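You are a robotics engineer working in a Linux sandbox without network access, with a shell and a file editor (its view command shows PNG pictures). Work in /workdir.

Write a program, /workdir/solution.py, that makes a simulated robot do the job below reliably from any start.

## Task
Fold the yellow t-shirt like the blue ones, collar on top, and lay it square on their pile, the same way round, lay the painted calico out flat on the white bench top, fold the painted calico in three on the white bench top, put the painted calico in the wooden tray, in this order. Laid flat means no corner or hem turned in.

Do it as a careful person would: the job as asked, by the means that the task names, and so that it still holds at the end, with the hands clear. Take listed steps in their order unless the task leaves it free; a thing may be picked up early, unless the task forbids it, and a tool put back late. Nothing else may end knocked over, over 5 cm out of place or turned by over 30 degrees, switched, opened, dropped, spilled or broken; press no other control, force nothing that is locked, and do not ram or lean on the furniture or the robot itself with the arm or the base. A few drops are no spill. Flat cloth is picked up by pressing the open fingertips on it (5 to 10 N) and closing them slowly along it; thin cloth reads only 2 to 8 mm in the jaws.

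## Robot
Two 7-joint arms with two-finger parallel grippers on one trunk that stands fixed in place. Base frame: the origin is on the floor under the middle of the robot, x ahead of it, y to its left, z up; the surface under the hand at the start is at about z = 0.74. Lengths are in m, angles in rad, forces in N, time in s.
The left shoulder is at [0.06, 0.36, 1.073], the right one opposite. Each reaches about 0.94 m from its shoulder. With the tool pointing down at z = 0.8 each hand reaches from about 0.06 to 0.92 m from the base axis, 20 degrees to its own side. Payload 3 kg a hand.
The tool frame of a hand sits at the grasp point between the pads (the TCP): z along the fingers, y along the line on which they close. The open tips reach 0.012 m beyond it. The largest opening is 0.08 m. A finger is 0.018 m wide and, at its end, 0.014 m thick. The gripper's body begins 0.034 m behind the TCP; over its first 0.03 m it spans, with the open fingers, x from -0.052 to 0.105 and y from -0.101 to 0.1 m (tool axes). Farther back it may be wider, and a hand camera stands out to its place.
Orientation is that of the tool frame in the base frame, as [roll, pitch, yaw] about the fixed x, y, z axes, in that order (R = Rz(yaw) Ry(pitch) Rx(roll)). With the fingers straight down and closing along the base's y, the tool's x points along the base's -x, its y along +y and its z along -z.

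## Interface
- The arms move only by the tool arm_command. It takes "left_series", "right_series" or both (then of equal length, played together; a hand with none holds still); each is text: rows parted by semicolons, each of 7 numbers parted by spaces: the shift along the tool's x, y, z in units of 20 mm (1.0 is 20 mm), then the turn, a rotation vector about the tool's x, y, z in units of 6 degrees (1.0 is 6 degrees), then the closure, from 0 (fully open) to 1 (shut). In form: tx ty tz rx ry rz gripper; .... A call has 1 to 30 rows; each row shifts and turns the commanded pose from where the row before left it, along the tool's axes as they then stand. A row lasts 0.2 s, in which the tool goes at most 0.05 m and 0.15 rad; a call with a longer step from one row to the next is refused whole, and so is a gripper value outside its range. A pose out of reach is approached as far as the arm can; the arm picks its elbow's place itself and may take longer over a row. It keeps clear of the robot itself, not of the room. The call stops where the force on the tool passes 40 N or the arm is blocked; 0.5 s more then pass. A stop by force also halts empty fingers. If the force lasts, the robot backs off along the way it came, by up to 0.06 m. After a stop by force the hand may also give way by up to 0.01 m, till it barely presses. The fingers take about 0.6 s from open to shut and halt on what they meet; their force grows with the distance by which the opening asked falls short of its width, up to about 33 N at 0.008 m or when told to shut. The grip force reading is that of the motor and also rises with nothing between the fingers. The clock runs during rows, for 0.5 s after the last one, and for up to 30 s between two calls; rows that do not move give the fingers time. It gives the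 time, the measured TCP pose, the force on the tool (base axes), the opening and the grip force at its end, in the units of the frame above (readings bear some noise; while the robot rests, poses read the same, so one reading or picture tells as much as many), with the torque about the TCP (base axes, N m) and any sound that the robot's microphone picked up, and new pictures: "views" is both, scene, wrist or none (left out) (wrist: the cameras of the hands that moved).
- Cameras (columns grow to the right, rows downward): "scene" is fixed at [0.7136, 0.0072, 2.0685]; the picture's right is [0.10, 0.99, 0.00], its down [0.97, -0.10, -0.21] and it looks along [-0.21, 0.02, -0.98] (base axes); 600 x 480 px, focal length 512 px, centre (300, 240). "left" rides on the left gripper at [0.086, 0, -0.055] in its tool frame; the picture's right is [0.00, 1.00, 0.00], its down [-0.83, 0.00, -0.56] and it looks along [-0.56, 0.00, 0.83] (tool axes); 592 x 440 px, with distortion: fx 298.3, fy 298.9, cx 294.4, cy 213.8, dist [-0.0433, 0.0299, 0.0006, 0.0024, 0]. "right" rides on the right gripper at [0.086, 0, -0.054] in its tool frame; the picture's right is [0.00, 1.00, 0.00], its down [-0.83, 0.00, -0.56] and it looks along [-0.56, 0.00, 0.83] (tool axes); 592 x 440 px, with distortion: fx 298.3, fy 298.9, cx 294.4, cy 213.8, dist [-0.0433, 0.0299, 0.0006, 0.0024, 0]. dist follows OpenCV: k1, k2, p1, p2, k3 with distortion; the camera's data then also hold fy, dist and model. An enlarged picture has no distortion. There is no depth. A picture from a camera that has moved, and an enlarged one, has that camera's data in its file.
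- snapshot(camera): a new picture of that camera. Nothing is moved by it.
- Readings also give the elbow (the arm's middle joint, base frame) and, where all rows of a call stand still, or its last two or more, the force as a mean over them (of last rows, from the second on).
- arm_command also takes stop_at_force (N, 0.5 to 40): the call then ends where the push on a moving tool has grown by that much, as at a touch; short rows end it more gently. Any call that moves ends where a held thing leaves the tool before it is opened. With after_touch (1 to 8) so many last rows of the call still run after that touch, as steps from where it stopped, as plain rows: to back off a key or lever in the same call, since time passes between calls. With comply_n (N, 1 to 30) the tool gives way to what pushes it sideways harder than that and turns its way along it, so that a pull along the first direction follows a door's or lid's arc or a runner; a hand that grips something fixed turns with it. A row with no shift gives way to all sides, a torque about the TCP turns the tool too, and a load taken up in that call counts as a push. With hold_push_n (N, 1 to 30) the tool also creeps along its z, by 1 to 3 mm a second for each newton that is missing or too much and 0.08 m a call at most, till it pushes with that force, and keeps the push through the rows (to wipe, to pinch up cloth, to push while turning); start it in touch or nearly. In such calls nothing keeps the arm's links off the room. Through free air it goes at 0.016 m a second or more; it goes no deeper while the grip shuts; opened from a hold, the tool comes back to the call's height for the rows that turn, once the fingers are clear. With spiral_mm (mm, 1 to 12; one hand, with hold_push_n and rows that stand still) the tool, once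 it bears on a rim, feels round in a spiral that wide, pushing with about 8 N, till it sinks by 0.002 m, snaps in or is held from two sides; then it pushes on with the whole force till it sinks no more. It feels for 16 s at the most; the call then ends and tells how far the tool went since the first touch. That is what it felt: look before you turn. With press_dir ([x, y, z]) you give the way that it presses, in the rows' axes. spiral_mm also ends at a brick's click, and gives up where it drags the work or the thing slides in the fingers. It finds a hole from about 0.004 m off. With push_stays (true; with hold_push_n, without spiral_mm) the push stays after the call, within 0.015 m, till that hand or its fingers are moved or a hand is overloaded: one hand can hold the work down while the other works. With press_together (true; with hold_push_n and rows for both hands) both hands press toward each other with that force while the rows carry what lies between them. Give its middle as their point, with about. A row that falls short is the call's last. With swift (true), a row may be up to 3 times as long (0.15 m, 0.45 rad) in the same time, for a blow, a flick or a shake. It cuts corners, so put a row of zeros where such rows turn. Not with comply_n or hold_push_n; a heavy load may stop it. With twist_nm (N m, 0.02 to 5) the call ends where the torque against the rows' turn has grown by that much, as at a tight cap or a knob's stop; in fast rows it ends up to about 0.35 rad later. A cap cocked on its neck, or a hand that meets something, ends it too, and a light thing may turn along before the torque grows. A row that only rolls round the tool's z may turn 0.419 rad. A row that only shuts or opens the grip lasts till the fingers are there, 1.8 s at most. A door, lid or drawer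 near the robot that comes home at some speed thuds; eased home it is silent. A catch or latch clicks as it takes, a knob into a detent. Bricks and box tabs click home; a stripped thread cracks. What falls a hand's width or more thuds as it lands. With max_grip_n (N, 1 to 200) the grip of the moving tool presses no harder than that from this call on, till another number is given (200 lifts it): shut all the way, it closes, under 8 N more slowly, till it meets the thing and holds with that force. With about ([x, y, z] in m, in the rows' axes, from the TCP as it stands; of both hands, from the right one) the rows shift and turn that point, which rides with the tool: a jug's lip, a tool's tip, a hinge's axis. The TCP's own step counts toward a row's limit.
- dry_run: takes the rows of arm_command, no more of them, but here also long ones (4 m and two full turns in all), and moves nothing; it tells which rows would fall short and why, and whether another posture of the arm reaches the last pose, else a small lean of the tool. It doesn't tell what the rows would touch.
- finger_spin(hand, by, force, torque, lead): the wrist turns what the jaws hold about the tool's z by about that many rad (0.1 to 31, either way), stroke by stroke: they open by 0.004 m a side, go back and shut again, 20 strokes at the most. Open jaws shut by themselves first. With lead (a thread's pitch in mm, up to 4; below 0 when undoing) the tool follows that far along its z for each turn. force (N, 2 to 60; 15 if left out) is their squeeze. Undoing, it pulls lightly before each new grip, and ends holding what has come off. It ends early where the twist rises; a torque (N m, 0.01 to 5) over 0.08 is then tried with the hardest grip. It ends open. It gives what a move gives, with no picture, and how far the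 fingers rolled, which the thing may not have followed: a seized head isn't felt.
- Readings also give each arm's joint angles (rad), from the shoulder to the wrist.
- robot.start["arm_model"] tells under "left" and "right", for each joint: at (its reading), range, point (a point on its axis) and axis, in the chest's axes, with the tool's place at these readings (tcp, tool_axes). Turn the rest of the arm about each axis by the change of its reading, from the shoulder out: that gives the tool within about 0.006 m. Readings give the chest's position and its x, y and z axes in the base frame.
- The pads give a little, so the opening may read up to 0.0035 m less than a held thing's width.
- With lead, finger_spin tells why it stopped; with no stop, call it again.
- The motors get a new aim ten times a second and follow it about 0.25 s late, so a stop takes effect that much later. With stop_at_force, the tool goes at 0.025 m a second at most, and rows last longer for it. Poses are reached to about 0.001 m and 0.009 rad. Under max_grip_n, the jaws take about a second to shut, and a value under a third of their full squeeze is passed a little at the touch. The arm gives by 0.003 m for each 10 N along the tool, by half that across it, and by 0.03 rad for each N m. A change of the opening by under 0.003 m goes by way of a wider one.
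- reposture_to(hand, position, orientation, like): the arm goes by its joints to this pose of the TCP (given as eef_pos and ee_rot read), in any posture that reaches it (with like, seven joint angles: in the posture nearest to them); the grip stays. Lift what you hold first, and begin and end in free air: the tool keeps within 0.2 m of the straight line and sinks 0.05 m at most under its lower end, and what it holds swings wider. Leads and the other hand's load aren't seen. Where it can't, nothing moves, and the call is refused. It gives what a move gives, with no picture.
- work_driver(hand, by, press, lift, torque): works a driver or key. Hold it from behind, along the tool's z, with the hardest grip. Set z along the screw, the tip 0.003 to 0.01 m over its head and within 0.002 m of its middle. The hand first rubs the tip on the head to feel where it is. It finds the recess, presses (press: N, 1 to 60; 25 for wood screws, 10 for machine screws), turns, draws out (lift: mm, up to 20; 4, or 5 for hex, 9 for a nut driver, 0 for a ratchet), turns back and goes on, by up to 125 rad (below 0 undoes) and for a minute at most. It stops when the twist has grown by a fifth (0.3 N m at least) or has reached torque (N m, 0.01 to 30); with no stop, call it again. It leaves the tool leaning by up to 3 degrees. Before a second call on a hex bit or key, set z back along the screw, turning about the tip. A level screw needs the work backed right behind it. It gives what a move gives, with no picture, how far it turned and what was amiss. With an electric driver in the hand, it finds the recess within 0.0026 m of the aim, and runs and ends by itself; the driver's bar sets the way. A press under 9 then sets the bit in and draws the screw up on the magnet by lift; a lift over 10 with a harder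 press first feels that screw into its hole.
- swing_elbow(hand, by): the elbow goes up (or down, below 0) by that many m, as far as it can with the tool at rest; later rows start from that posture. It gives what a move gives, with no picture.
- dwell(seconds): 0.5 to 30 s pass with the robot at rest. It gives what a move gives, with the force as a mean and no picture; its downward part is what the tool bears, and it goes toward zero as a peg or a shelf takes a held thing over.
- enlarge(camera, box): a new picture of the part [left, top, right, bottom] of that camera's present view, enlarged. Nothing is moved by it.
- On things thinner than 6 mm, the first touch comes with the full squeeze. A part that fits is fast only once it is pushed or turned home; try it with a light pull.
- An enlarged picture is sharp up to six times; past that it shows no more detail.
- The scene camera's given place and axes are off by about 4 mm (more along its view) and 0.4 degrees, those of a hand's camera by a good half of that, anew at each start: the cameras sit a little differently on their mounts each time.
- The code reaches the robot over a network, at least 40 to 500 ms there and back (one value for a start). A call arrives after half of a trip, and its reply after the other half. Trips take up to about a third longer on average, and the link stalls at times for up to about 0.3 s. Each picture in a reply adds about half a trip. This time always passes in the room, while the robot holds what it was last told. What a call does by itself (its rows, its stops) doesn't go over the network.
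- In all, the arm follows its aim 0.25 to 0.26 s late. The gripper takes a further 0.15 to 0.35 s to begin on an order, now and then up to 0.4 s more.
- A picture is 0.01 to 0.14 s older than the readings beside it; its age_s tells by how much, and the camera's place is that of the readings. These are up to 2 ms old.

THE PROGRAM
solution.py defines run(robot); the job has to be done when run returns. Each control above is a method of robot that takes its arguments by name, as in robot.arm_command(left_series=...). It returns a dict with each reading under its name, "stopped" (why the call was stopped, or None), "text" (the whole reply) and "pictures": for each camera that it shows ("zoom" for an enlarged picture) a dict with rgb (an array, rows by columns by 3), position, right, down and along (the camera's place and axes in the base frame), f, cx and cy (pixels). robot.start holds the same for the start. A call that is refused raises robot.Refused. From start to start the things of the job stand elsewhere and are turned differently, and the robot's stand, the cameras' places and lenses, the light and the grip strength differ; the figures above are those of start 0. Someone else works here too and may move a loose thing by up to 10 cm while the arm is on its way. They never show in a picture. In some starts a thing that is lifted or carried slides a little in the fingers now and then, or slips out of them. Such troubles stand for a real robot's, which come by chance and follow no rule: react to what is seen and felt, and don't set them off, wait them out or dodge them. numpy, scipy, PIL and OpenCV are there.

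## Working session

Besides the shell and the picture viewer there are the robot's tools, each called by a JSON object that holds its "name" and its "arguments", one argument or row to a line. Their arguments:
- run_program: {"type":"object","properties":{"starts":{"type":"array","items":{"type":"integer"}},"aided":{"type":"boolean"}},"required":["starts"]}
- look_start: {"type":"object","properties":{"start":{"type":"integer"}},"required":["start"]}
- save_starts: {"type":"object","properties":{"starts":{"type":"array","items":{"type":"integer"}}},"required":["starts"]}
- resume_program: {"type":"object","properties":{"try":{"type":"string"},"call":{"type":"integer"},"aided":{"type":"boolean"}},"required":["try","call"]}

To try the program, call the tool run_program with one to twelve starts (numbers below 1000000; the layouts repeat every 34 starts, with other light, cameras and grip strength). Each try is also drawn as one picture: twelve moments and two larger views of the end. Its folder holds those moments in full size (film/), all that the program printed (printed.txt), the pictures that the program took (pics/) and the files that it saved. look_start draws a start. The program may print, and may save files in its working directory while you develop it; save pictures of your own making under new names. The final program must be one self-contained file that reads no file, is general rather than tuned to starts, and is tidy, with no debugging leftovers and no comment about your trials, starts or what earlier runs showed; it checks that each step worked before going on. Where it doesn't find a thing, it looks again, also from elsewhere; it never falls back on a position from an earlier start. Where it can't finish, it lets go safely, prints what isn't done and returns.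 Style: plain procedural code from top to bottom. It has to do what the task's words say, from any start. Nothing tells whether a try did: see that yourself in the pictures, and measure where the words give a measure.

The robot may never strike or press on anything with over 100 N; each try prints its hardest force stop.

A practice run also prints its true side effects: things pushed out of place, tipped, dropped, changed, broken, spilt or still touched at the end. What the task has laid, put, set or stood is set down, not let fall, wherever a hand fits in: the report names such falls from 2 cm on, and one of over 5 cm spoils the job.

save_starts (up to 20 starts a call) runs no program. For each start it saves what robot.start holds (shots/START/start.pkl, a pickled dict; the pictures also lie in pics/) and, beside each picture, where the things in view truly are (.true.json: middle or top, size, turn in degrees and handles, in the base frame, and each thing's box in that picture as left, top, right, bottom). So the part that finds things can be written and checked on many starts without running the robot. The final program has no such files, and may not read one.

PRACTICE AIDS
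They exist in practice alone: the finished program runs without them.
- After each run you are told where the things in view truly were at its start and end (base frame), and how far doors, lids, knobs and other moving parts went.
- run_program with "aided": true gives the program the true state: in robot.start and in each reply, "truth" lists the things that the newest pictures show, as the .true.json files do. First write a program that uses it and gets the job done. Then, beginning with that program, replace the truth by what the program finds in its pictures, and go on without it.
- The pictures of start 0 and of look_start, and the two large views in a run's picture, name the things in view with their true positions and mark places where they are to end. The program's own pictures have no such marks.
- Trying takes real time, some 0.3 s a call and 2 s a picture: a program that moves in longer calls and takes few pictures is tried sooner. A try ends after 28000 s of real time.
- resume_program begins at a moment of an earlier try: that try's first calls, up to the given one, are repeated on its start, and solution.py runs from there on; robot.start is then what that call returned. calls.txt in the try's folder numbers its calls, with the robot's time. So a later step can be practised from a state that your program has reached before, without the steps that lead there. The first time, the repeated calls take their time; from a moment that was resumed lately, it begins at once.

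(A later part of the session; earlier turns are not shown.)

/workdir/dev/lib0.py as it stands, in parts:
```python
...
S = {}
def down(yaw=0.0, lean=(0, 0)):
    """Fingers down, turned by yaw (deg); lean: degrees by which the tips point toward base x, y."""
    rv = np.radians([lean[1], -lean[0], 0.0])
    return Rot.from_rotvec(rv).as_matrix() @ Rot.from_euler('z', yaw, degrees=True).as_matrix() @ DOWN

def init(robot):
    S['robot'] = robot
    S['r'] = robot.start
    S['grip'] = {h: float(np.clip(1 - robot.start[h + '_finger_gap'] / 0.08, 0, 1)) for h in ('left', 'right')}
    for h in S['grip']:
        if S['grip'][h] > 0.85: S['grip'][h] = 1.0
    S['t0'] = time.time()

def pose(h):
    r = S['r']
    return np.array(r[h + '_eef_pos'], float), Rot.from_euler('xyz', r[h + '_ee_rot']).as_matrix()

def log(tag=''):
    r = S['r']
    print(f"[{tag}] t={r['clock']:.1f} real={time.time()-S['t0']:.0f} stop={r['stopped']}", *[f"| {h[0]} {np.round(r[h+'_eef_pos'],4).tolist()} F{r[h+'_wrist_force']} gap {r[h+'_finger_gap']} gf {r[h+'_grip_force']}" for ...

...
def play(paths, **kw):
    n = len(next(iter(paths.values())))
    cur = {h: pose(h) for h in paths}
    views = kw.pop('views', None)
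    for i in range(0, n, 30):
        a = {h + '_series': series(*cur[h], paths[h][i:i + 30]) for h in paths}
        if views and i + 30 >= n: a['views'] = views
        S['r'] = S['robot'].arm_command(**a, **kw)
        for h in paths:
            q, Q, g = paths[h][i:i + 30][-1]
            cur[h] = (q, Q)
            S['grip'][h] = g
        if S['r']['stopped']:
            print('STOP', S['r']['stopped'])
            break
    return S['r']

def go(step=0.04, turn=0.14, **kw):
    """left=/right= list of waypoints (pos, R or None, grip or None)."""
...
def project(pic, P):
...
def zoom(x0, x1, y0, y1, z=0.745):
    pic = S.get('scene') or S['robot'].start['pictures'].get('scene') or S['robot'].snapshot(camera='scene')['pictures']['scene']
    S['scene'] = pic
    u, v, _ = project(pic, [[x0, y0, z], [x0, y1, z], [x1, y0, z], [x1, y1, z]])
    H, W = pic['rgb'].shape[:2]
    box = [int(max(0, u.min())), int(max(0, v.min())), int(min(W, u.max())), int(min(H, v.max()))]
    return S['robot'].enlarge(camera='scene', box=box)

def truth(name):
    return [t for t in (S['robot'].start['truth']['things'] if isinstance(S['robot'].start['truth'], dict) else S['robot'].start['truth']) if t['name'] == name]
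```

{"name": "run_program", "arguments": {
  "starts": [0]
}}

```text
start 0: the program ran to its end; ended at 29 s after 56 calls; force stops 0; side effects: painted tee is still touched; picture: runs/005_start0/film.png
truly, at the start (base frame, m): yellow t-shirt middle [0.478, 0.02, 0.742]; painted calico middle [0.676, -0.444, 0.741]; white bench top top [0.547, 0.0, 0.74], turned -90.0 degrees; calico tray top [0.384, 0.477, 0.745], turned -3.0 degrees; folded blue t-shirt middle [0.354, -0.372, 0.771], turned -93.0 degrees; folded blue t-shirt middle [0.353, -0.371, 0.75], turned -95.0 degrees
truly, at the end (base frame, m): yellow t-shirt middle [0.46, 0.02, 0.769]; painted calico middle [0.676, -0.444, 0.741]; white bench top top [0.547, 0.0, 0.74], turned -90.0 degrees; calico tray top [0.384, 0.477, 0.745], turned -3.0 degrees; folded blue t-shirt middle [0.354, -0.372, 0.771], turned -93.0 degrees; wooden tray middle [0.384, 0.477, 0.752], turned -3.0 degrees
e: [-0.1, 0.02, 0.0]
left_finger_gap: 0.0401
left_grip_force: 0.2
left_joint angles: [0.456, 0.372, 0.037, 2.686, -0.127, 0.086, 0.611]
left_elbow: [0.2292, 0.2739, 1.3386]
right_eef_pos: [0.4005, -0.6608, 1.0007]
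right_ee_rot: [-3.141, 0.0, -3.141]
right_wrist_force: [-0.4, 0.5, 0.3]
right_torque: [-0.02, 0.02, 0.01]
right_finger_gap: 0.08
right_grip_force: 0.1
right_joint angles: [-0.236, -0.208, -0.483, 2.473, -0.127, 0.857, -0.627]
right_elbow: [0.0588, -0.3997, 1.3971]
left joints allow a turn about the tool's z of: [5.061, -2.443]
chest position: [-0.0002, 0.0001, 1.0731]
chest axes: [[1.0, 0.0, 0.0001], [0.0, 1.0, -0.0001], [-0.0001, 0.0001, 1.0]]
stopped in row 7 (left hand): the force on the tool changed by as much as was asked; the commanded pose now lies on the row's line, as far along as the tool got
[push] t=14.4 real=80 stop=None | l [0.4009, 0.1634, 0.7545] F[-0.7, 1.8, 5.1] gap 0.0399 gf 0.0 | r [0.4005, -0.6609, 1.0007] F[-0.1, -0.3, -0.2] gap 0.08 gf 0.1
[pinch] t=21.9 real=153 stop=None | l [0.4012, 0.1633, 0.7547] F[-1.1, 0.1, 6.7] gap 0.0051 gf 7.1 | r [0.4005, -0.6609, 1.0007] F[1.0, 0.1, -0.2] gap 0.08 gf 0.0
clock: 21.9
left_eef_pos: [0.4012, 0.1633, 0.7547]
left_ee_rot: [-3.138, 0.002, 3.138]
left_wrist_force: [-1.1, 0.1, 6.7]
left_mean force: [-0.44, 0.29, 6.76]
left_torque: [-0.02, 0.0, -0.02]
left_finger_gap: 0.0051
left_grip_force: 7.1
left_joint angles: [0.456, 0.374, 0.037, 2.686, -0.126, 0.08, 0.611]
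left_elbow: [0.2286, 0.2761, 1.335]
right_eef_pos: [0.4005, -0.6609, 1.0007]
right_ee_rot: [-3.141, 0.0, -3.141]
right_wrist_force: [1.0, 0.1, -0.2]
right_mean force: [0.01, 0.06, 0.08]
right_torque: [0.03, 0.0, -0.02]
right_finger_gap: 0.08
right_grip_force: 0.0
right_joint angles: [-0.236, -0.208, -0.483, 2.473, -0.127, 0.857, -0.627]
right_elbow: [0.0588, -0.3997, 1.3971]
left joints allow a turn about the tool's z of: [5.061, -2.443]
chest position: [-0.0002, 0.0, 1.0731]
chest axes: [[1.0, 0.0, 0.0001], [0.0, 1.0, 0.0], [-0.0001, 0.0, 1.0]]
[lift] t=23.4 real=170 stop=None | l [0.399, 0.1508, 0.7973] F[-0.1, -0.6, -0.2] gap 0.0047 gf 5.9 | r [0.4008, -0.6609, 1.0006] F[0.1, -0.3, 0.0] gap 0.08 gf 0.0
[lift] t=25.7 real=193 stop=None | l [0.3997, 0.0999, 0.9002] F[1.4, -0.1, -0.6] gap 0.0047 gf 5.7 | r [0.4007, -0.6609, 1.0006] F[-0.6, 0.1, -0.2] gap 0.08 gf 0.2
[look] t=28.9 real=226 stop=None | l [0.3997, 0.0998, 0.9001] F[-0.4, 0.2, -1.8] gap 0.0047 gf 5.3 | r [0.4507, -0.1975, 0.9008] F[-0.4, -0.5, -0.9] gap 0.08 gf 0.1
```

```bash
cd /workdir; cat runs/*005*/printed.txt | cut -c1-330 | grep -v "^right_\|^chest\|elbow\|torque"
```

```text
[park] t=2.6 real=2 stop=None | l [0.5998, 0.1585, 1.0313] F[-0.2, 0.0, 0.1] gap 0.0801 gf 0.1 | r [0.4005, -0.6609, 1.001] F[0.0, -0.1, -0.1] gap 0.08 gf 0.1
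left hand would fall short: row 2, 3, 4, 5, 6, 7, 8, 9, 10, 11, 12, 13, 14, 15, 16, 17, 18, 19, 20, 21, 22, 23 (row 2: the arm would meet the robot's body; short by 0.004 m and 0.07 rad; no clear posture reaches the last pose from here)
near -80 -180 x left hand would fall short: row 2, 3, 4, 5, 6, 7, 8, 9, 10, 11, 12, 13, 14, 15, 16, 17, 18, 19, 20, 21, 22, 23 (row 2: the arm would meet the robot's body; short by 0.004 m and 0.07 rad; no clear post
near -80 -135 x 
near -80 -90 x 
near -80 -45 x 
near -80 0 0.4 left hand would fall short: row 3, 4, 5, 6, 7, 8, 9, 10, 11, 12, 13, 14, 15, 16, 17, 18, 19, 20, 21, 22, 23 (row 3: the arm would meet the robot's body; short by 0.095 m and 0.0 rad; no clear posture 
near -80 45 x 
near -80 90 x 
near -60 -180 0.22 left hand would fall short: row 21, 22, 23 (row 21: the arm would meet the robot's body; short by 0.006 m and 0.0 rad; no clear posture reaches the last pose from here)
near -60 -135 0.29 
near -60 -90 0.31 
near -60 -45 0.29 
near -60 0 0.22 left hand would fall short: row 21, 22, 23 (row 21: the arm would meet the robot's body; short by 0.006 m and 0.0 rad; no clear posture reaches the last pose from here)
near -60 45 0.29 
near -60 90 0.31 
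near -40 -180 x every row is in reach
near -40 -135 0.2 
near -40 -90 0.2 
near -40 -45 0.21 
near -40 0 x every row is in reach
near -40 45 0.2 
near -40 90 0.2 
near -20 -180 x every row is in reach
near -20 -135 x 
near -20 -90 x 
near -20 -45 x 
near -20 0 0.2 left hand would fall short: row 23 (row 23: the arm would meet the robot's body; short by 0.006 m and 0.0 rad; no clear posture reaches the last pose from here; it does with the tool turned by [-0.192
near -20 45 x 
near -20 90 0.2 
near 0 -180 x every row is in reach
near 0 -135 x 
near 0 -90 0.2 
near 0 -45 x 
near 0 0 0.2 left hand would fall short: row 23 (row 23: the arm would meet the robot's body; short by 0.011 m and 0.0 rad; no clear posture reaches the last pose from here; it does with the tool turned by [-0.192
near 0 45 x 
near 0 90 0.2 
near 30 -180 x every row is in reach
near 30 -135 x 
near 30 -90 x 
near 30 -45 x 
near 30 0 x every row is in reach
near 30 45 0.2 
near 30 90 x 
far -60 0 0.81
far -60 15 0.85
far -60 30 0.88
far -30 0 0.81
far -30 15 0.85
far -30 30 0.88
[probed] t=2.6 real=54 stop=None | l [0.5998, 0.1585, 1.0313] F[-0.2, 0.0, 0.1] gap 0.0801 gf 0.1 | r [0.4005, -0.6609, 1.001] F[0.0, -0.1, -0.1] gap 0.08 gf 0.1
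[above] t=11.0 real=57 stop=None | l [0.399, 0.1666, 0.7795] F[0.6, -0.9, 0.2] gap 0.0397 gf 0.0 | r [0.4005, -0.6608, 1.0007] F[-1.1, 0.2, 0.1] gap 0.08 gf 0.0
STOP stopped in row 7 (left hand): the force on the tool changed by as much as was asked; the commanded pose now lies on the row's line, as far along as the tool got
[touch] t=13.1 real=68 stop=stopped in row 7 (left hand): the force on the tool changed by as much as was asked; the commanded pose now lies on the row's line, as far along as the tool got | l [0.4007, 0.1636, 0.755] F[-0.4, 0.1, 1.5] gap 0.0401 gf 0.2 | r [0.4005, -0.6608, 1.0007] F[-0.4, 0.5, 0.3] gap 0.08 gf 0.1
clock: 13.1
left_eef_pos: [0.4007, 0.1636, 0.755]
left_ee_rot: [-3.14, -0.002, 3.137]
left_wrist_force: [-0.4, 0.1, 1.5]
left_finger_gap: 0.0401
left_grip_force: 0.2
left_joint angles: [0.456, 0.372, 0.037, 2.686, -0.127, 0.086, 0.611]
left joints allow a turn about the tool's z of: [5.061, -2.443]
stopped in row 7 (left hand): the force on the tool changed by as much as was asked; the commanded pose now lies on the row's line, as far along as the tool got
[push] t=14.4 real=80 stop=None | l [0.4009, 0.1634, 0.7545] F[-0.7, 1.8, 5.1] gap 0.0399 gf 0.0 | r [0.4005, -0.6609, 1.0007] F[-0.1, -0.3, -0.2] gap 0.08 gf 0.1
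[pinch] t=21.9 real=153 stop=None | l [0.4012, 0.1633, 0.7547] F[-1.1, 0.1, 6.7] gap 0.0051 gf 7.1 | r [0.4005, -0.6609, 1.0007] F[1.0, 0.1, -0.2] gap 0.08 gf 0.0
clock: 21.9
left_eef_pos: [0.4012, 0.1633, 0.7547]
left_ee_rot: [-3.138, 0.002, 3.138]
left_wrist_force: [-1.1, 0.1, 6.7]
left_mean force: [-0.44, 0.29, 6.76]
left_finger_gap: 0.0051
left_grip_force: 7.1
left_joint angles: [0.456, 0.374, 0.037, 2.686, -0.126, 0.08, 0.611]
left joints allow a turn about the tool's z of: [5.061, -2.443]
[lift] t=23.4 real=170 stop=None | l [0.399, 0.1508, 0.7973] F[-0.1, -0.6, -0.2] gap 0.0047 gf 5.9 | r [0.4008, -0.6609, 1.0006] F[0.1, -0.3, 0.0] gap 0.08 gf 0.0
[lift] t=25.7 real=193 stop=None | l [0.3997, 0.0999, 0.9002] F[1.4, -0.1, -0.6] gap 0.0047 gf 5.7 | r [0.4007, -0.6609, 1.0006] F[-0.6, 0.1, -0.2] gap 0.08 gf 0.2
[look] t=28.9 real=226 stop=None | l [0.3997, 0.0998, 0.9001] F[-0.4, 0.2, -1.8] gap 0.0047 gf 5.3 | r [0.4507, -0.1975, 0.9008] F[-0.4, -0.5, -0.9] gap 0.08 gf 0.1
```

```bash
cd /workdir; cat > dev/mont.py <<'E'
import sys,glob
from PIL import Image, ImageDraw
out=sys.argv[1]; cols=int(sys.argv[2]); w=int(sys.argv[3]); fs=sys.argv[4:]
ims=[Image.open(f).convert('RGB') for f in fs]
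h=max(int(i.height*w/i.width) for i in ims)
M=Image.new('RGB',(cols*w,h*((len(ims)+cols-1)//cols)))
for k,(i,f) in enumerate(zip(ims,fs)):
    j=i.resize((w,int(i.height*w/i.width)),Image.LANCZOS); ImageDraw.Draw(j).text((3,3),f.split('/')[1][:14]+' '+f.split('/')[-1],fill=(255,0,0)); M.paste(j,((k%cols)*w,(k//cols)*h))
M.save(out)
E
ls runs/005_start0/pics/*.png; python3 dev/mont.py pics/a.png 3 560 $(ls runs/005_start0/pics/*.png | tail -8) runs/004_start0/pics/002_zoom.png
```

```text
runs/005_start0/pics/000_left.png
runs/005_start0/pics/000_right.png
runs/005_start0/pics/000_scene.png
runs/005_start0/pics/051_left.png
runs/005_start0/pics/054_left.png
runs/005_start0/pics/055_left.png
runs/005_start0/pics/057_left.png
runs/005_start0/pics/057_scene.png
runs/005_start0/pics/058_left.png
runs/005_start0/pics/058_scene.png
runs/005_start0/pics/059_right.png
runs/005_start0/pics/059_scene.png
```

View /workdir/pics/a.png

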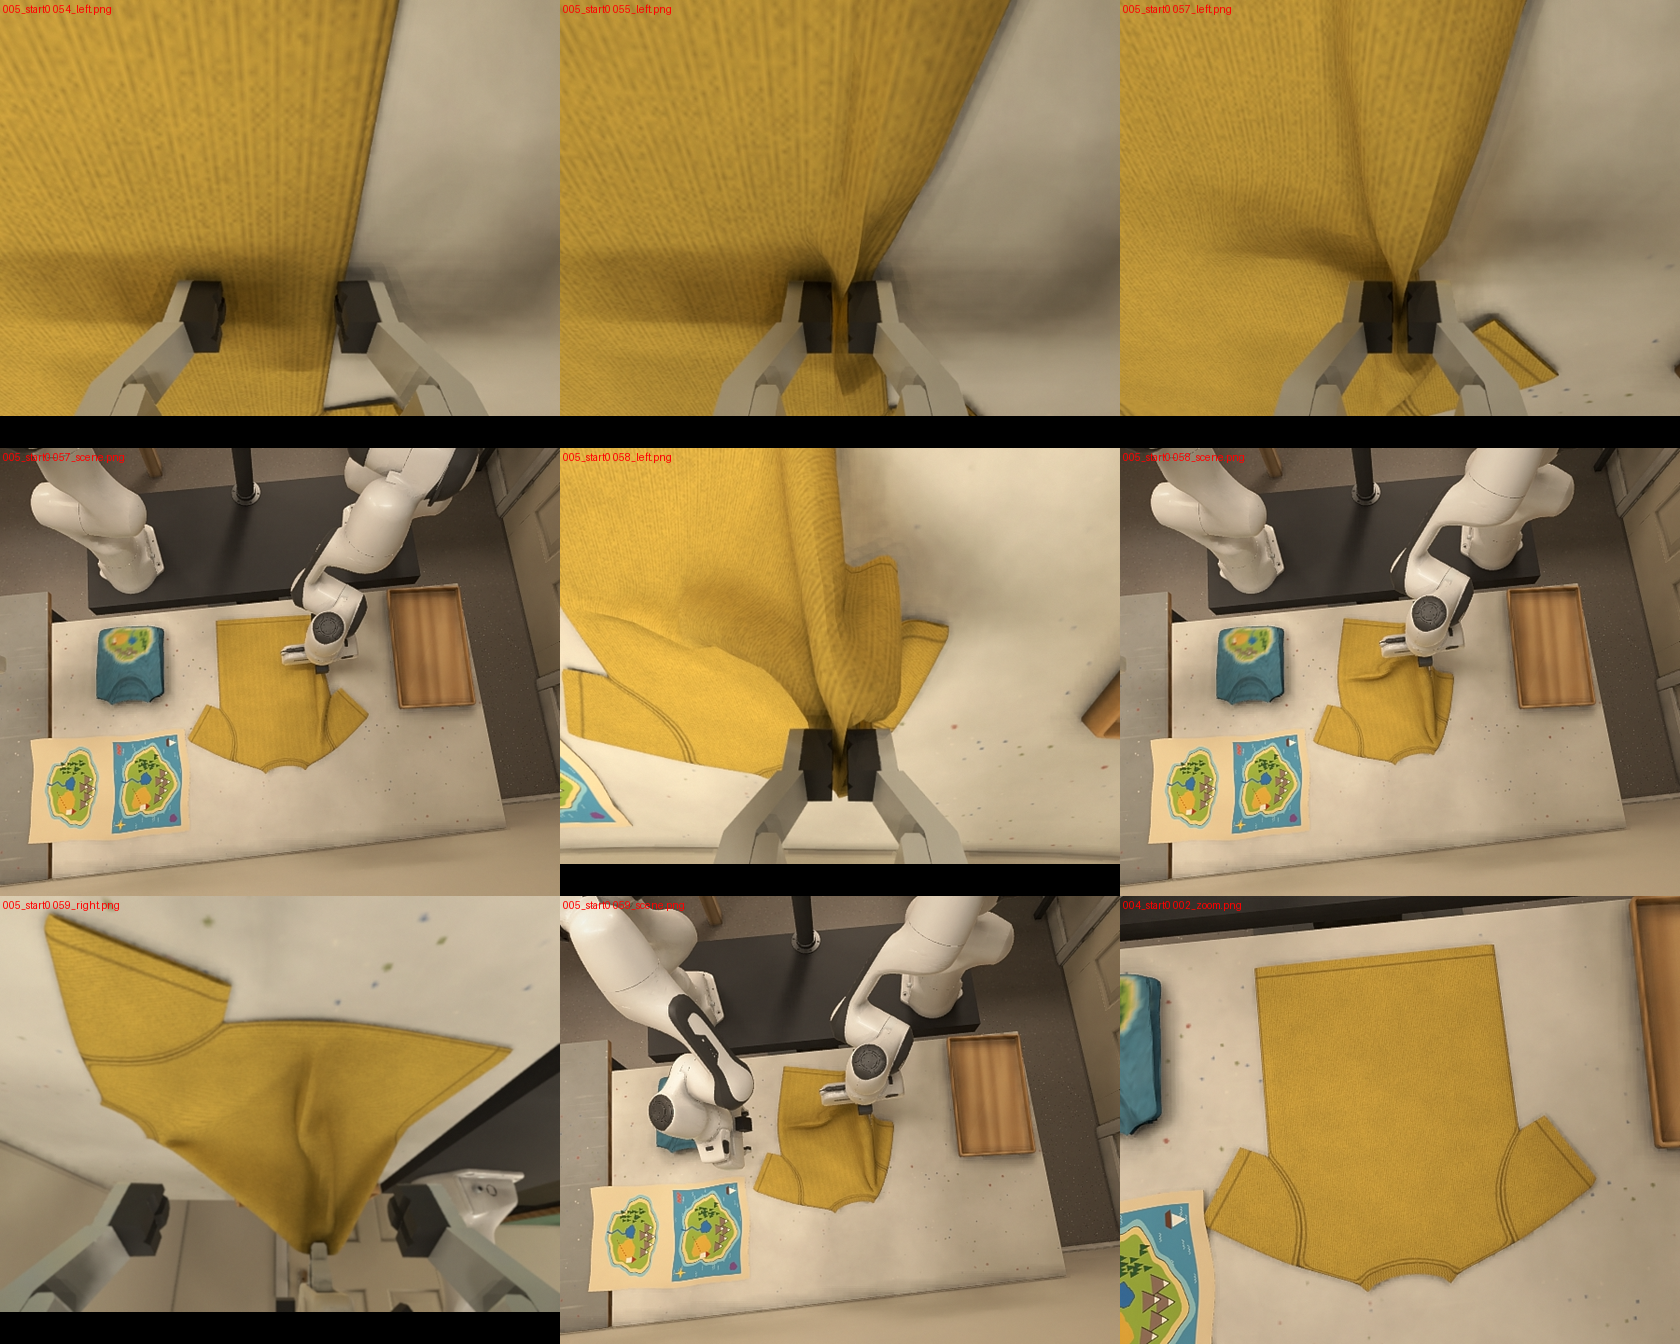

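```bash
cd /workdir; cat > dev/rect.py <<'E'
import sys,json,numpy as np,cv2
sys.path.insert(0,'/workdir/dev')
from lib0 import project
def load(f):
    p=json.load(open(f[:-4]+'.json')); p['rgb']=cv2.imread(f)[:,:,::-1].copy()
    for k in ('position','right','down','along'): p[k]=np.array(p[k])
    return p
def rect(p,x0,x1,y0,y1,z=0.743,res=0.001,grid=True):
    X,Y=np.meshgrid(np.arange(x1,x0,-res),np.arange(y1,y0,-res),indexing='ij')
    u,v,d=project(p,np.stack([X,Y,np.full_like(X,z)],-1))
    u[d<0.01]=-9
    im=cv2.remap(p['rgb'],(u-0.5).astype('f4'),(v-0.5).astype('f4'),cv2.INTER_LINEAR)
    if grid:
        o=im.copy()
        for x in np.arange(np.ceil(x0*20)/20,x1,0.05):
            r=int(round((x1-x)/res)); cv2.line(o,(0,r),(9999,r),(0,0,255),1); cv2.putText(im,f'{x:.2f}',(0,r),0,0.35,(255,0,0))
        for y in np.arange(np.ceil(y0*20)/20,y1,0.05):
            c=int(round((y1-y)/res)); cv2.line(o,(c,0),(c,9999),(0,0,255),1); cv2.putText(im,f'{y:.2f}',(c,10),0,0.35,(255,0,0))
        im=cv2.addWeighted(im,0.8,o,0.2,0)
    return im
if __name__=='__main__':
    out=sys.argv[1]; cols=int(sys.argv[2]); box=[float(a) for a in sys.argv[3].split(',')]; ims=[]
    for f in sys.argv[4:]:
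        im=rect(load(f),*box); cv2.putText(im,f.split('/')[1]+' '+f.split('/')[-1],(30,25),0,0.45,(255,0,0)); ims.append(im)
    while len(ims)%cols: ims.append(ims[0]*0)
    cv2.imwrite(out,np.vstack([np.hstack(ims[i:i+cols]) for i in range(0,len(ims),cols)])[:,:,::-1])
E
python3 -c "
import sys; sys.path.insert(0,'dev')
from rect import *
a=rect(load('runs/004_start0/pics/002_zoom.png'),0.2,0.75,-0.27,0.31,res=0.0007)
b=rect(load('runs/004_start0/pics/003_zoom.png'),0.2,0.75,-0.52,-0.22,z=0.778,res=0.0007)
cv2.imwrite('pics/a.png',np.hstack([a,b])[:,:,::-1])
"
```

```text
(no output)
```

View /workdir/pics/a.png

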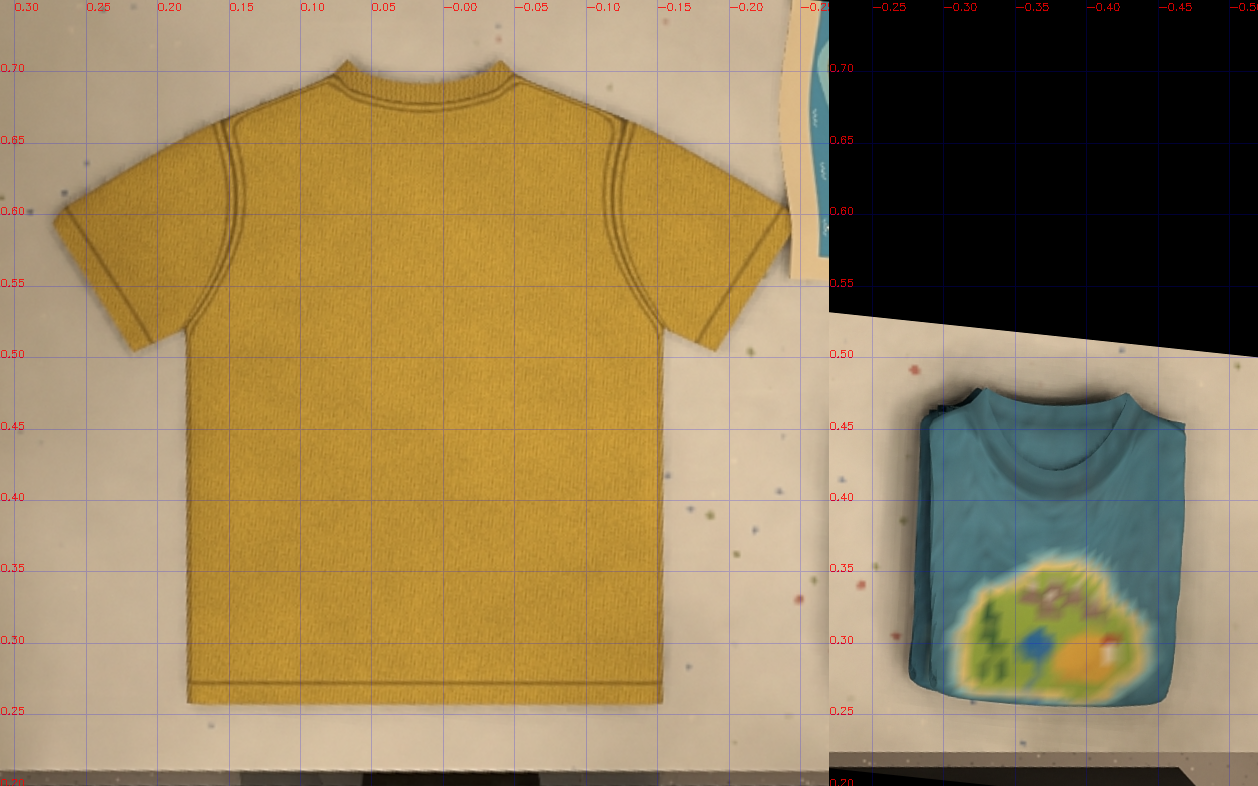

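```bash
cd /workdir; cat > dev/mk.sh <<'E'
#!/bin/bash
# builds an experiment: mk.sh files...
cd /workdir
python3 - <<'P' > dev/_ids.py
import pickle,os
d={}
for s in sorted(map(int,os.listdir('shots'))):
    p=pickle.load(open(f'shots/{s}/start.pkl','rb'))
    d[tuple(p['left_eef_pos'][:2]+p['right_eef_pos'][:1])]=s
print('IDS =',d)
print('''def start_id(robot):
    k=robot.start['left_eef_pos'][:2]+robot.start['right_eef_pos'][:1]
    return IDS[min(IDS,key=lambda q:sum(abs(a-b) for a,b in zip(q,k)))]
''')
P
cat dev/_ids.py "$@" > solution.py; python3 -m py_compile solution.py; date
E
chmod +x dev/mk.sh
python3 - <<'E'
s=open('/workdir/dev/lib0.py').read()
s=s.replace("""        if S['r']['stopped']:
            print('STOP', S['r']['stopped'])""","""        for l in S['r']['text'].split('\\n'):
            if 'reach' in l: print('REACH', l)
        if S['r']['stopped']:
            print('STOP', S['r']['stopped'][:100])""").replace("stop={r['stopped']}","")
s+='''
SH = {'left': np.array([0.06, 0.36]), 'right': np.array([0.06, -0.36])}
def park(**kw):
    up = {h: [(np.r_[pose(h)[0][:2], max(0.90, pose(h)[0][2])], None, None)] for h in SH}
    go(left=up['left'] + [([0.42, 0.42, 0.98], None, None), ([0.38, 0.66, 1.0], down(0), None)], right=up['right'] + [([0.42, -0.42, 0.98], None, None), ([0.38, -0.66, 1.0], down(0), None)], step=0.048, **kw)

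def shirt_frame():
    c = np.array(truth('yellow t-shirt')[0]['corners'])[:, :2]
    c = c[np.argsort(c[:, 0])[:2]]; c = c[np.argsort(c[:, 1])]
    ev = (c[1] - c[0]) / np.linalg.norm(c[1] - c[0])
    return c.mean(0), np.array([ev[1], -ev[0]]), ev

def pinch(at, opening=0.03, z=0.755, rows=2, force=6, via=0.83, views=None):
    g = 1 - opening / 0.08
    go(**{h: [(np.r_[p[:2], via], R, g), (np.r_[p[:2], z + 0.004], R, g)] for h, (p, R) in at.items()}); log('above')
    paths = {}
    for h in at:
        p, R = pose(h)
        paths[h] = [(p, R, g)] * 4 + [(p, R, g + (1 - g) * (i + 1) / rows) for i in range(rows)]
    play(paths, hold_push_n=force, **({'views': views} if views else {})); log('pinch')

def release(hands, opening=0.025, up=0.05):
    g = 1 - opening / 0.08
    paths = {}
    for h in hands:
        p, R = pose(h)
        paths[h] = [(p, R, g)] + [(p + [0, 0, up * s], R, g) for s in (0.1, 0.3, 0.6, 1)]
    play(paths); log('released')
'''
open('/workdir/dev/lib0.py','w').write(s)
E
cat > dev/e3.py <<'E'
def run(robot):
    init(robot)
    V = {0: 0, 13: 1, 23: 2, 19: 3}[start_id(robot)]
    print('variant', V)
    o, eu, ev = shirt_frame()
    W = lambda u, v: o + u * eu + v * ev
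    for s in (1, -1):
        hem, slv = ('right', 'left') if s == 1 else ('left', 'right')
        op = 0.03
        if V == 0: A, B, ya, yb = (0.02, 0.152), (0.33, 0.238), 0, 0
        if V == 1: A, B, ya, yb = (0.025, 0.156), (0.33, 0.238), 90 * s, -90 * s
        if V == 2: A, B, ya, yb, op = (0.02, 0.16), (0.30, 0.228), 0, -32 * s, 0.04
        if V == 3: A, B, ya, yb = (0.018, 0.149), (0.32, 0.232), 45 * s, -32 * s
        at = {hem: (W(A[0], s * A[1]), down(ya)), slv: (W(B[0], s * B[1]), down(yb))}
        go(**{slv: [(np.r_[at[slv][0], 0.95], at[slv][1], None)]})
        go(**{hem: [(np.r_[W(0.05, 0), 0.90], at[hem][1], None)]})
        pinch(at, op, views='wrist')
        f = 0.09
        paths = {hem: [], slv: []}
        for t in np.linspace(0, np.pi, 13)[1:]:
            for h, P in ((hem, A), (slv, B)):
                d = P[1] - f
                paths[h].append((np.r_[W(P[0], s * (f + (d - 0.005) * np.cos(t))), 0.757 + 0.008 * t / np.pi + 0.75 * d * np.sin(t)], at[h][1], 1.0))
        play(paths, views='wrist'); log('folded')
        release([hem, slv])
        park(); log('park')
        zoom(o[0] - 0.03, o[0] + 0.48, o[1] - 0.28, o[1] + 0.28)
E
dev/mk.sh dev/lib0.py dev/e3.py
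```

```text
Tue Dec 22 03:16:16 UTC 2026
```

{"name": "run_program", "arguments": {
  "starts": [0,13,23,19],
  "aided": true
}}

```text
start 0: the program ran to its end; ended at 47 s after 16 calls; force stops 0; side effects: none; picture: runs/006_start0/film.png
truly, at the start (base frame, m): yellow t-shirt middle [0.478, 0.02, 0.742]; painted calico middle [0.676, -0.444, 0.741]; white bench top top [0.547, 0.0, 0.74], turned -90.0 degrees; calico tray top [0.384, 0.477, 0.745], turned -3.0 degrees; folded blue t-shirt middle [0.354, -0.372, 0.771], turned -93.0 degrees; folded blue t-shirt middle [0.353, -0.371, 0.75], turned -95.0 degrees
truly, at the end (base frame, m): yellow t-shirt middle [0.475, 0.007, 0.747]; painted calico middle [0.674, -0.438, 0.741]; white bench top top [0.547, 0.0, 0.74], turned -90.0 degrees; calico tray top [0.384, 0.477, 0.745], turned -3.0 degrees; wooden tray middle [0.384, 0.477, 0.752], turned -3.0 degrees; middle beach layer middle [0.462, -0.845, 0.746], turned 0.0 degrees; folded blue t-shirt middle [0.354, -0.372, 0.771], turned -93.0 degrees; snow layer middle [0.425, -0.93, 0.746], turned 180.0 degrees; folded blue t-shirt middle [0.353, -0.371, 0.75], turned -95.0 degrees; long hill layer middle [0.617, -0.845, 0.746], turned 180.0 degrees; long grass layer middle [0.577, -0.93, 0.746], turned 0.0 degrees
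variant 0
[above] t=6.3 real=8  | l [0.5774, 0.2558, 0.7581] F[-0.3, 0.3, 0.5] gap 0.0296 gf 0.1 | r [0.2641, 0.1734, 0.7584] F[0.2, 0.5, 0.2] gap 0.03 gf 0.0
[pinch] t=13.8 real=83  | l [0.5777, 0.2554, 0.7547] F[0.7, 0.3, 5.6] gap 0.0019 gf 33.5 | r [0.2644, 0.1735, 0.7547] F[-0.8, 1.5, 4.2] gap 0.0058 gf 4.1
[folded] t=16.9 real=116  | l [0.5762, -0.0344, 0.7625] F[0.0, 1.1, 1.0] gap 0.0019 gf 33.4 | r [0.2669, 0.0531, 0.7629] F[-0.1, -1.1, 1.0] gap 0.0037 gf 32.8
[released] t=19.1 real=135  | l [0.5766, -0.0334, 0.8109] F[0.3, 0.7, 0.0] gap 0.0247 gf 0.1 | r [0.2669, 0.0516, 0.8123] F[-0.2, 0.9, -0.4] gap 0.0249 gf 0.1
[park] t=23.5 real=144  | l [0.3791, 0.6605, 1.0001] F[-0.3, 0.5, 0.0] gap 0.0247 gf 0.2 | r [0.3787, -0.6572, 1.0016] F[0.1, -0.5, -0.1] gap 0.0249 gf 0.0
[above] t=33.9 real=160  | l [0.2668, -0.1348, 0.7582] F[0.4, -0.1, -0.3] gap 0.0301 gf 0.1 | r [0.5746, -0.222, 0.7602] F[-0.6, -0.6, 1.4] gap 0.0297 gf 0.0
[pinch] t=36.5 real=188  | l [0.267, -0.1357, 0.7546] F[-0.9, 1.0, 6.5] gap 0.0 gf 24.8 | r [0.5753, -0.2211, 0.7547] F[-0.7, 0.9, 6.8] gap 0.0021 gf 32.4
[folded] t=39.6 real=230  | l [0.2658, -0.0132, 0.7625] F[-0.5, 0.7, 0.1] gap 0.0 gf 23.8 | r [0.5764, 0.0736, 0.7617] F[0.2, 0.6, 1.6] gap 0.0017 gf 32.2
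[released] t=42.2 real=252  | l [0.2662, -0.0124, 0.8126] F[-0.2, -0.7, -0.9] gap 0.0251 gf 0.0 | r [0.5768, 0.0705, 0.8106] F[0.5, -0.8, -0.5] gap 0.0249 gf 0.0
[park] t=46.6 real=256  | l [0.3796, 0.6612, 0.9972] F[-0.3, 0.1, -0.3] gap 0.0251 gf 0.0 | r [0.3804, -0.6616, 1.0004] F[-0.3, 0.3, 0.4] gap 0.0249 gf 0.0

start 13: the program ran to its end; ended at 51 s after 16 calls; force stops 0; side effects: none; picture: runs/006_start13/film.png
truly, at the start (base frame, m): yellow t-shirt middle [0.478, 0.02, 0.742]; painted calico middle [0.652, -0.435, 0.741]; white bench top top [0.547, 0.0, 0.74], turned -90.0 degrees; folded blue t-shirt middle [0.35, -0.357, 0.771], turned -89.0 degrees; folded blue t-shirt middle [0.348, -0.354, 0.75], turned -92.0 degrees
truly, at the end (base frame, m): yellow t-shirt middle [0.464, 0.017, 0.751]; painted calico middle [0.648, -0.434, 0.741]; white bench top top [0.547, 0.0, 0.74], turned -90.0 degrees; calico tray top [0.446, 0.476, 0.745], turned -178.0 degrees; wooden tray middle [0.446, 0.476, 0.752], turned -178.0 degrees; middle beach layer middle [0.462, -0.845, 0.746], turned 0.0 degrees; snow layer middle [0.425, -0.93, 0.746], turned 180.0 degrees; folded blue t-shirt middle [0.35, -0.357, 0.771], turned -89.0 degrees; long hill layer middle [0.617, -0.845, 0.746], turned 180.0 degrees; folded blue t-shirt middle [0.348, -0.354, 0.75], turned -92.0 degrees; long grass layer middle [0.577, -0.93, 0.746], turned 0.0 degrees
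variant 1
[above] t=8.3 real=11  | l [0.5782, 0.2547, 0.7552] F[-0.1, 0.4, 1.8] gap 0.0298 gf 0.1 | r [0.2764, 0.1775, 0.7561] F[0.2, 0.1, -0.7] gap 0.0301 gf 0.0
[pinch] t=11.3 real=44  | l [0.5786, 0.2542, 0.7548] F[-0.6, -1.0, 5.1] gap 0.0035 gf 33.4 | r [0.2765, 0.1786, 0.7548] F[-0.4, 0.5, 5.8] gap 0.0021 gf 34.3
[folded] t=14.4 real=96  | l [0.5797, -0.0365, 0.7622] F[-0.3, 0.7, 1.3] gap 0.0035 gf 33.6 | r [0.2719, 0.0484, 0.7611] F[0.5, -0.3, 1.4] gap 0.0021 gf 34.0
[released] t=20.9 real=165  | l [0.5781, -0.0339, 0.8117] F[-0.4, 0.9, 0.1] gap 0.0251 gf 0.0 | r [0.2708, 0.0469, 0.8114] F[0.3, 0.0, -0.1] gap 0.0253 gf 0.2
[park] t=26.5 real=178  | l [0.3769, 0.6597, 0.9987] F[0.2, 0.4, -0.3] gap 0.0251 gf 0.1 | r [0.3837, -0.6574, 1.0045] F[0.6, -0.1, 0.1] gap 0.0253 gf 0.0
[above] t=36.6 real=196  | l [0.2715, -0.1387, 0.7579] F[0.2, -0.1, -0.3] gap 0.0297 gf 0.1 | r [0.5787, -0.2179, 0.7548] F[0.2, -0.5, 3.5] gap 0.0277 gf 0.3
[pinch] t=40.0 real=234  | l [0.2717, -0.1397, 0.7548] F[-0.1, -0.6, 6.9] gap 0.003 gf 34.0 | r [0.5787, -0.2179, 0.7548] F[-0.9, -0.1, 6.0] gap 0.0031 gf 33.5
[folded] t=43.1 real=271  | l [0.2705, -0.0075, 0.7619] F[0.6, -0.3, 0.7] gap 0.003 gf 33.7 | r [0.5747, 0.071, 0.7656] F[0.0, 0.4, 0.7] gap 0.0031 gf 33.8
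[released] t=45.2 real=292  | l [0.2704, -0.0081, 0.8127] F[0.6, -0.1, -1.0] gap 0.0247 gf 0.1 | r [0.5774, 0.0733, 0.8143] F[0.7, -0.1, 0.6] gap 0.0252 gf 0.0
[park] t=50.8 real=302  | l [0.3824, 0.6598, 0.9996] F[0.4, -0.7, 0.5] gap 0.0247 gf 0.0 | r [0.3762, -0.6606, 1.0006] F[-0.4, -0.5, 1.0] gap 0.0252 gf 0.0

start 23: the program ran to its end; ended at 48 s after 16 calls; force stops 0; side effects: none; picture: runs/006_start23/film.png
truly, at the start (base frame, m): yellow t-shirt middle [0.478, 0.07, 0.742]; painted calico middle [0.657, -0.379, 0.741]; white bench top top [0.547, 0.05, 0.74], turned -90.0 degrees; calico tray top [0.474, 0.455, 0.745], turned -177.0 degrees; folded blue t-shirt middle [0.355, -0.3, 0.771], turned -85.0 degrees; folded blue t-shirt middle [0.356, -0.294, 0.75], turned -87.0 degrees; wooden tray middle [0.474, 0.455, 0.752], turned -177.0 degrees
truly, at the end (base frame, m): yellow t-shirt middle [0.475, 0.058, 0.748]; painted calico middle [0.633, -0.092, 0.744]; white bench top top [0.547, 0.05, 0.74], turned -90.0 degrees; calico tray top [0.474, 0.455, 0.745], turned -177.0 degrees; middle beach layer middle [0.462, -0.795, 0.746], turned 0.0 degrees; wooden tray middle [0.474, 0.455, 0.752], turned -177.0 degrees; snow layer middle [0.425, -0.88, 0.746], turned 180.0 degrees; long hill layer middle [0.617, -0.795, 0.746], turned 180.0 degrees; long grass layer middle [0.577, -0.88, 0.746], turned 0.0 degrees; folded blue t-shirt middle [0.355, -0.3, 0.771], turned -85.0 degrees; folded blue t-shirt middle [0.356, -0.294, 0.75], turned -87.0 degrees
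variant 2
[above] t=6.7 real=6  | l [0.5497, 0.2956, 0.7613] F[-0.3, -0.3, 0.6] gap 0.0404 gf 0.1 | r [0.2678, 0.2289, 0.7595] F[-1.4, -0.8, 1.0] gap 0.0401 gf 0.0
[pinch] t=10.6 real=46  | l [0.5497, 0.2958, 0.7548] F[-1.8, 0.1, 4.9] gap 0.0033 gf 23.2 | r [0.2683, 0.2293, 0.7546] F[0.1, 1.1, 5.7] gap 0.0031 gf 33.1
[folded] t=13.9 real=83  | l [0.547, 0.0251, 0.7627] F[0.1, 0.3, 1.6] gap 0.0032 gf 23.1 | r [0.2669, 0.0928, 0.7619] F[0.8, 0.5, -0.1] gap 0.0031 gf 33.3
[released] t=20.6 real=147  | l [0.5466, 0.0249, 0.8126] F[0.2, -1.0, 0.1] gap 0.0251 gf 0.0 | r [0.2663, 0.0934, 0.8112] F[0.1, 0.7, 0.0] gap 0.025 gf 0.0
[park] t=25.3 real=158  | l [0.3791, 0.6603, 1.0001] F[0.1, -0.1, 0.0] gap 0.0251 gf 0.0 | r [0.3795, -0.6596, 1.0005] F[0.2, -1.4, 1.0] gap 0.025 gf 0.1
[above] t=35.3 real=171  | l [0.2651, -0.091, 0.7575] F[0.0, 0.0, -0.1] gap 0.0401 gf 0.1 | r [0.5457, -0.1599, 0.7592] F[0.8, 0.2, -0.1] gap 0.0402 gf 0.1
[pinch] t=37.7 real=199  | l [0.266, -0.0913, 0.7544] F[-0.1, 1.7, 6.4] gap 0.0 gf 23.9 | r [0.5461, -0.1592, 0.7547] F[-0.1, 1.1, 4.5] gap 0.003 gf 33.0
[folded] t=41.0 real=238  | l [0.2652, 0.0441, 0.7606] F[-0.1, -0.1, 1.1] gap 0.0 gf 23.4 | r [0.5466, 0.111, 0.7629] F[0.3, 0.3, 2.2] gap 0.0029 gf 33.1
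[released] t=43.3 real=265  | l [0.2661, 0.0446, 0.8115] F[0.4, 0.7, -0.3] gap 0.0252 gf 0.1 | r [0.5458, 0.1117, 0.8119] F[-0.1, 0.0, 0.3] gap 0.0247 gf 0.0
[park] t=48.0 real=271  | l [0.381, 0.6603, 1.0003] F[0.5, 0.0, -0.1] gap 0.0252 gf 0.0 | r [0.3783, -0.6587, 1.0012] F[0.5, -0.1, 0.1] gap 0.0247 gf 0.2

start 19: the program ran to its end; ended at 56 s after 16 calls; force stops 0; side effects: none; picture: runs/006_start19/film.png
truly, at the start (base frame, m): yellow t-shirt middle [0.528, 0.07, 0.742]; painted calico middle [0.724, -0.364, 0.741]; white bench top top [0.597, 0.05, 0.74], turned -90.0 degrees; calico tray top [0.494, 0.529, 0.745], turned 2.0 degrees; folded blue t-shirt middle [0.402, -0.321, 0.771], turned -89.0 degrees; folded blue t-shirt middle [0.4, -0.317, 0.75], turned -91.0 degrees; wooden tray middle [0.494, 0.529, 0.752], turned 2.0 degrees
truly, at the end (base frame, m): yellow t-shirt middle [0.502, 0.112, 0.751]; painted calico middle [0.685, -0.081, 0.744]; white bench top top [0.597, 0.05, 0.74], turned -90.0 degrees; calico tray top [0.494, 0.529, 0.745], turned 2.0 degrees; wooden tray middle [0.494, 0.529, 0.752], turned 2.0 degrees; middle beach layer middle [0.512, -0.795, 0.746], turned 0.0 degrees; snow layer middle [0.475, -0.88, 0.746], turned 180.0 degrees; long hill layer middle [0.667, -0.795, 0.746], turned 180.0 degrees; folded blue t-shirt middle [0.402, -0.321, 0.771], turned -89.0 degrees; long grass layer middle [0.627, -0.88, 0.746], turned 0.0 degrees; folded blue t-shirt middle [0.4, -0.317, 0.75], turned -91.0 degrees
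variant 3
[above] t=6.8 real=7  | l [0.6158, 0.2973, 0.7585] F[-0.3, -0.8, 0.3] gap 0.0305 gf 0.0 | r [0.3182, 0.2176, 0.7584] F[0.0, 0.6, 0.3] gap 0.0299 gf 0.2
[pinch] t=14.3 real=88  | l [0.6164, 0.2976, 0.755] F[1.2, -0.7, 6.5] gap 0.005 gf 2.8 | r [0.3186, 0.2178, 0.7548] F[0.4, 0.3, 5.5] gap 0.0026 gf 25.4
[folded] t=17.6 real=128  | l [0.6181, 0.0203, 0.7622] F[-0.1, 0.8, 3.0] gap 0.0036 gf 26.2 | r [0.3142, 0.1044, 0.7615] F[1.4, 0.3, 0.5] gap 0.0026 gf 26.0
[released] t=24.5 real=192  | l [0.6161, 0.0207, 0.8112] F[-0.8, 1.1, 0.7] gap 0.0246 gf 0.0 | r [0.3145, 0.1044, 0.8116] F[0.1, 0.7, -0.2] gap 0.0251 gf 0.1
[park] t=29.3 real=199  | l [0.3792, 0.6602, 1.0035] F[0.2, -0.1, 0.2] gap 0.0246 gf 0.0 | r [0.3756, -0.6585, 1.0028] F[0.9, 0.1, 0.2] gap 0.0251 gf 0.0
[above] t=40.1 real=219  | l [0.312, -0.0811, 0.7585] F[-0.2, 0.0, 0.1] gap 0.0294 gf 0.1 | r [0.6169, -0.1635, 0.7596] F[0.4, 0.1, -0.1] gap 0.0293 gf 0.0
[pinch] t=43.8 real=261  | l [0.3123, -0.0815, 0.7547] F[0.3, -0.4, 4.5] gap 0.0019 gf 26.3 | r [0.6183, -0.1623, 0.7548] F[-0.8, -0.1, 6.7] gap 0.0043 gf 26.1
[folded] t=47.0 real=309  | l [0.3141, 0.0341, 0.7627] F[0.3, -0.4, 1.1] gap 0.0018 gf 25.6 | r [0.6146, 0.1153, 0.7625] F[-0.5, -0.6, 3.5] gap 0.0043 gf 26.0
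[released] t=50.4 real=348  | l [0.3129, 0.034, 0.8116] F[0.1, 0.5, 0.0] gap 0.025 gf 0.0 | r [0.6159, 0.1153, 0.81] F[1.1, 0.0, -1.1] gap 0.025 gf 0.0
[park] t=55.2 real=382  | l [0.38, 0.6601, 1.0037] F[0.3, 0.3, -0.4] gap 0.025 gf 0.0 | r [0.3764, -0.6624, 1.0037] F[0.3, -0.7, 0.3] gap 0.025 gf 0.2
```

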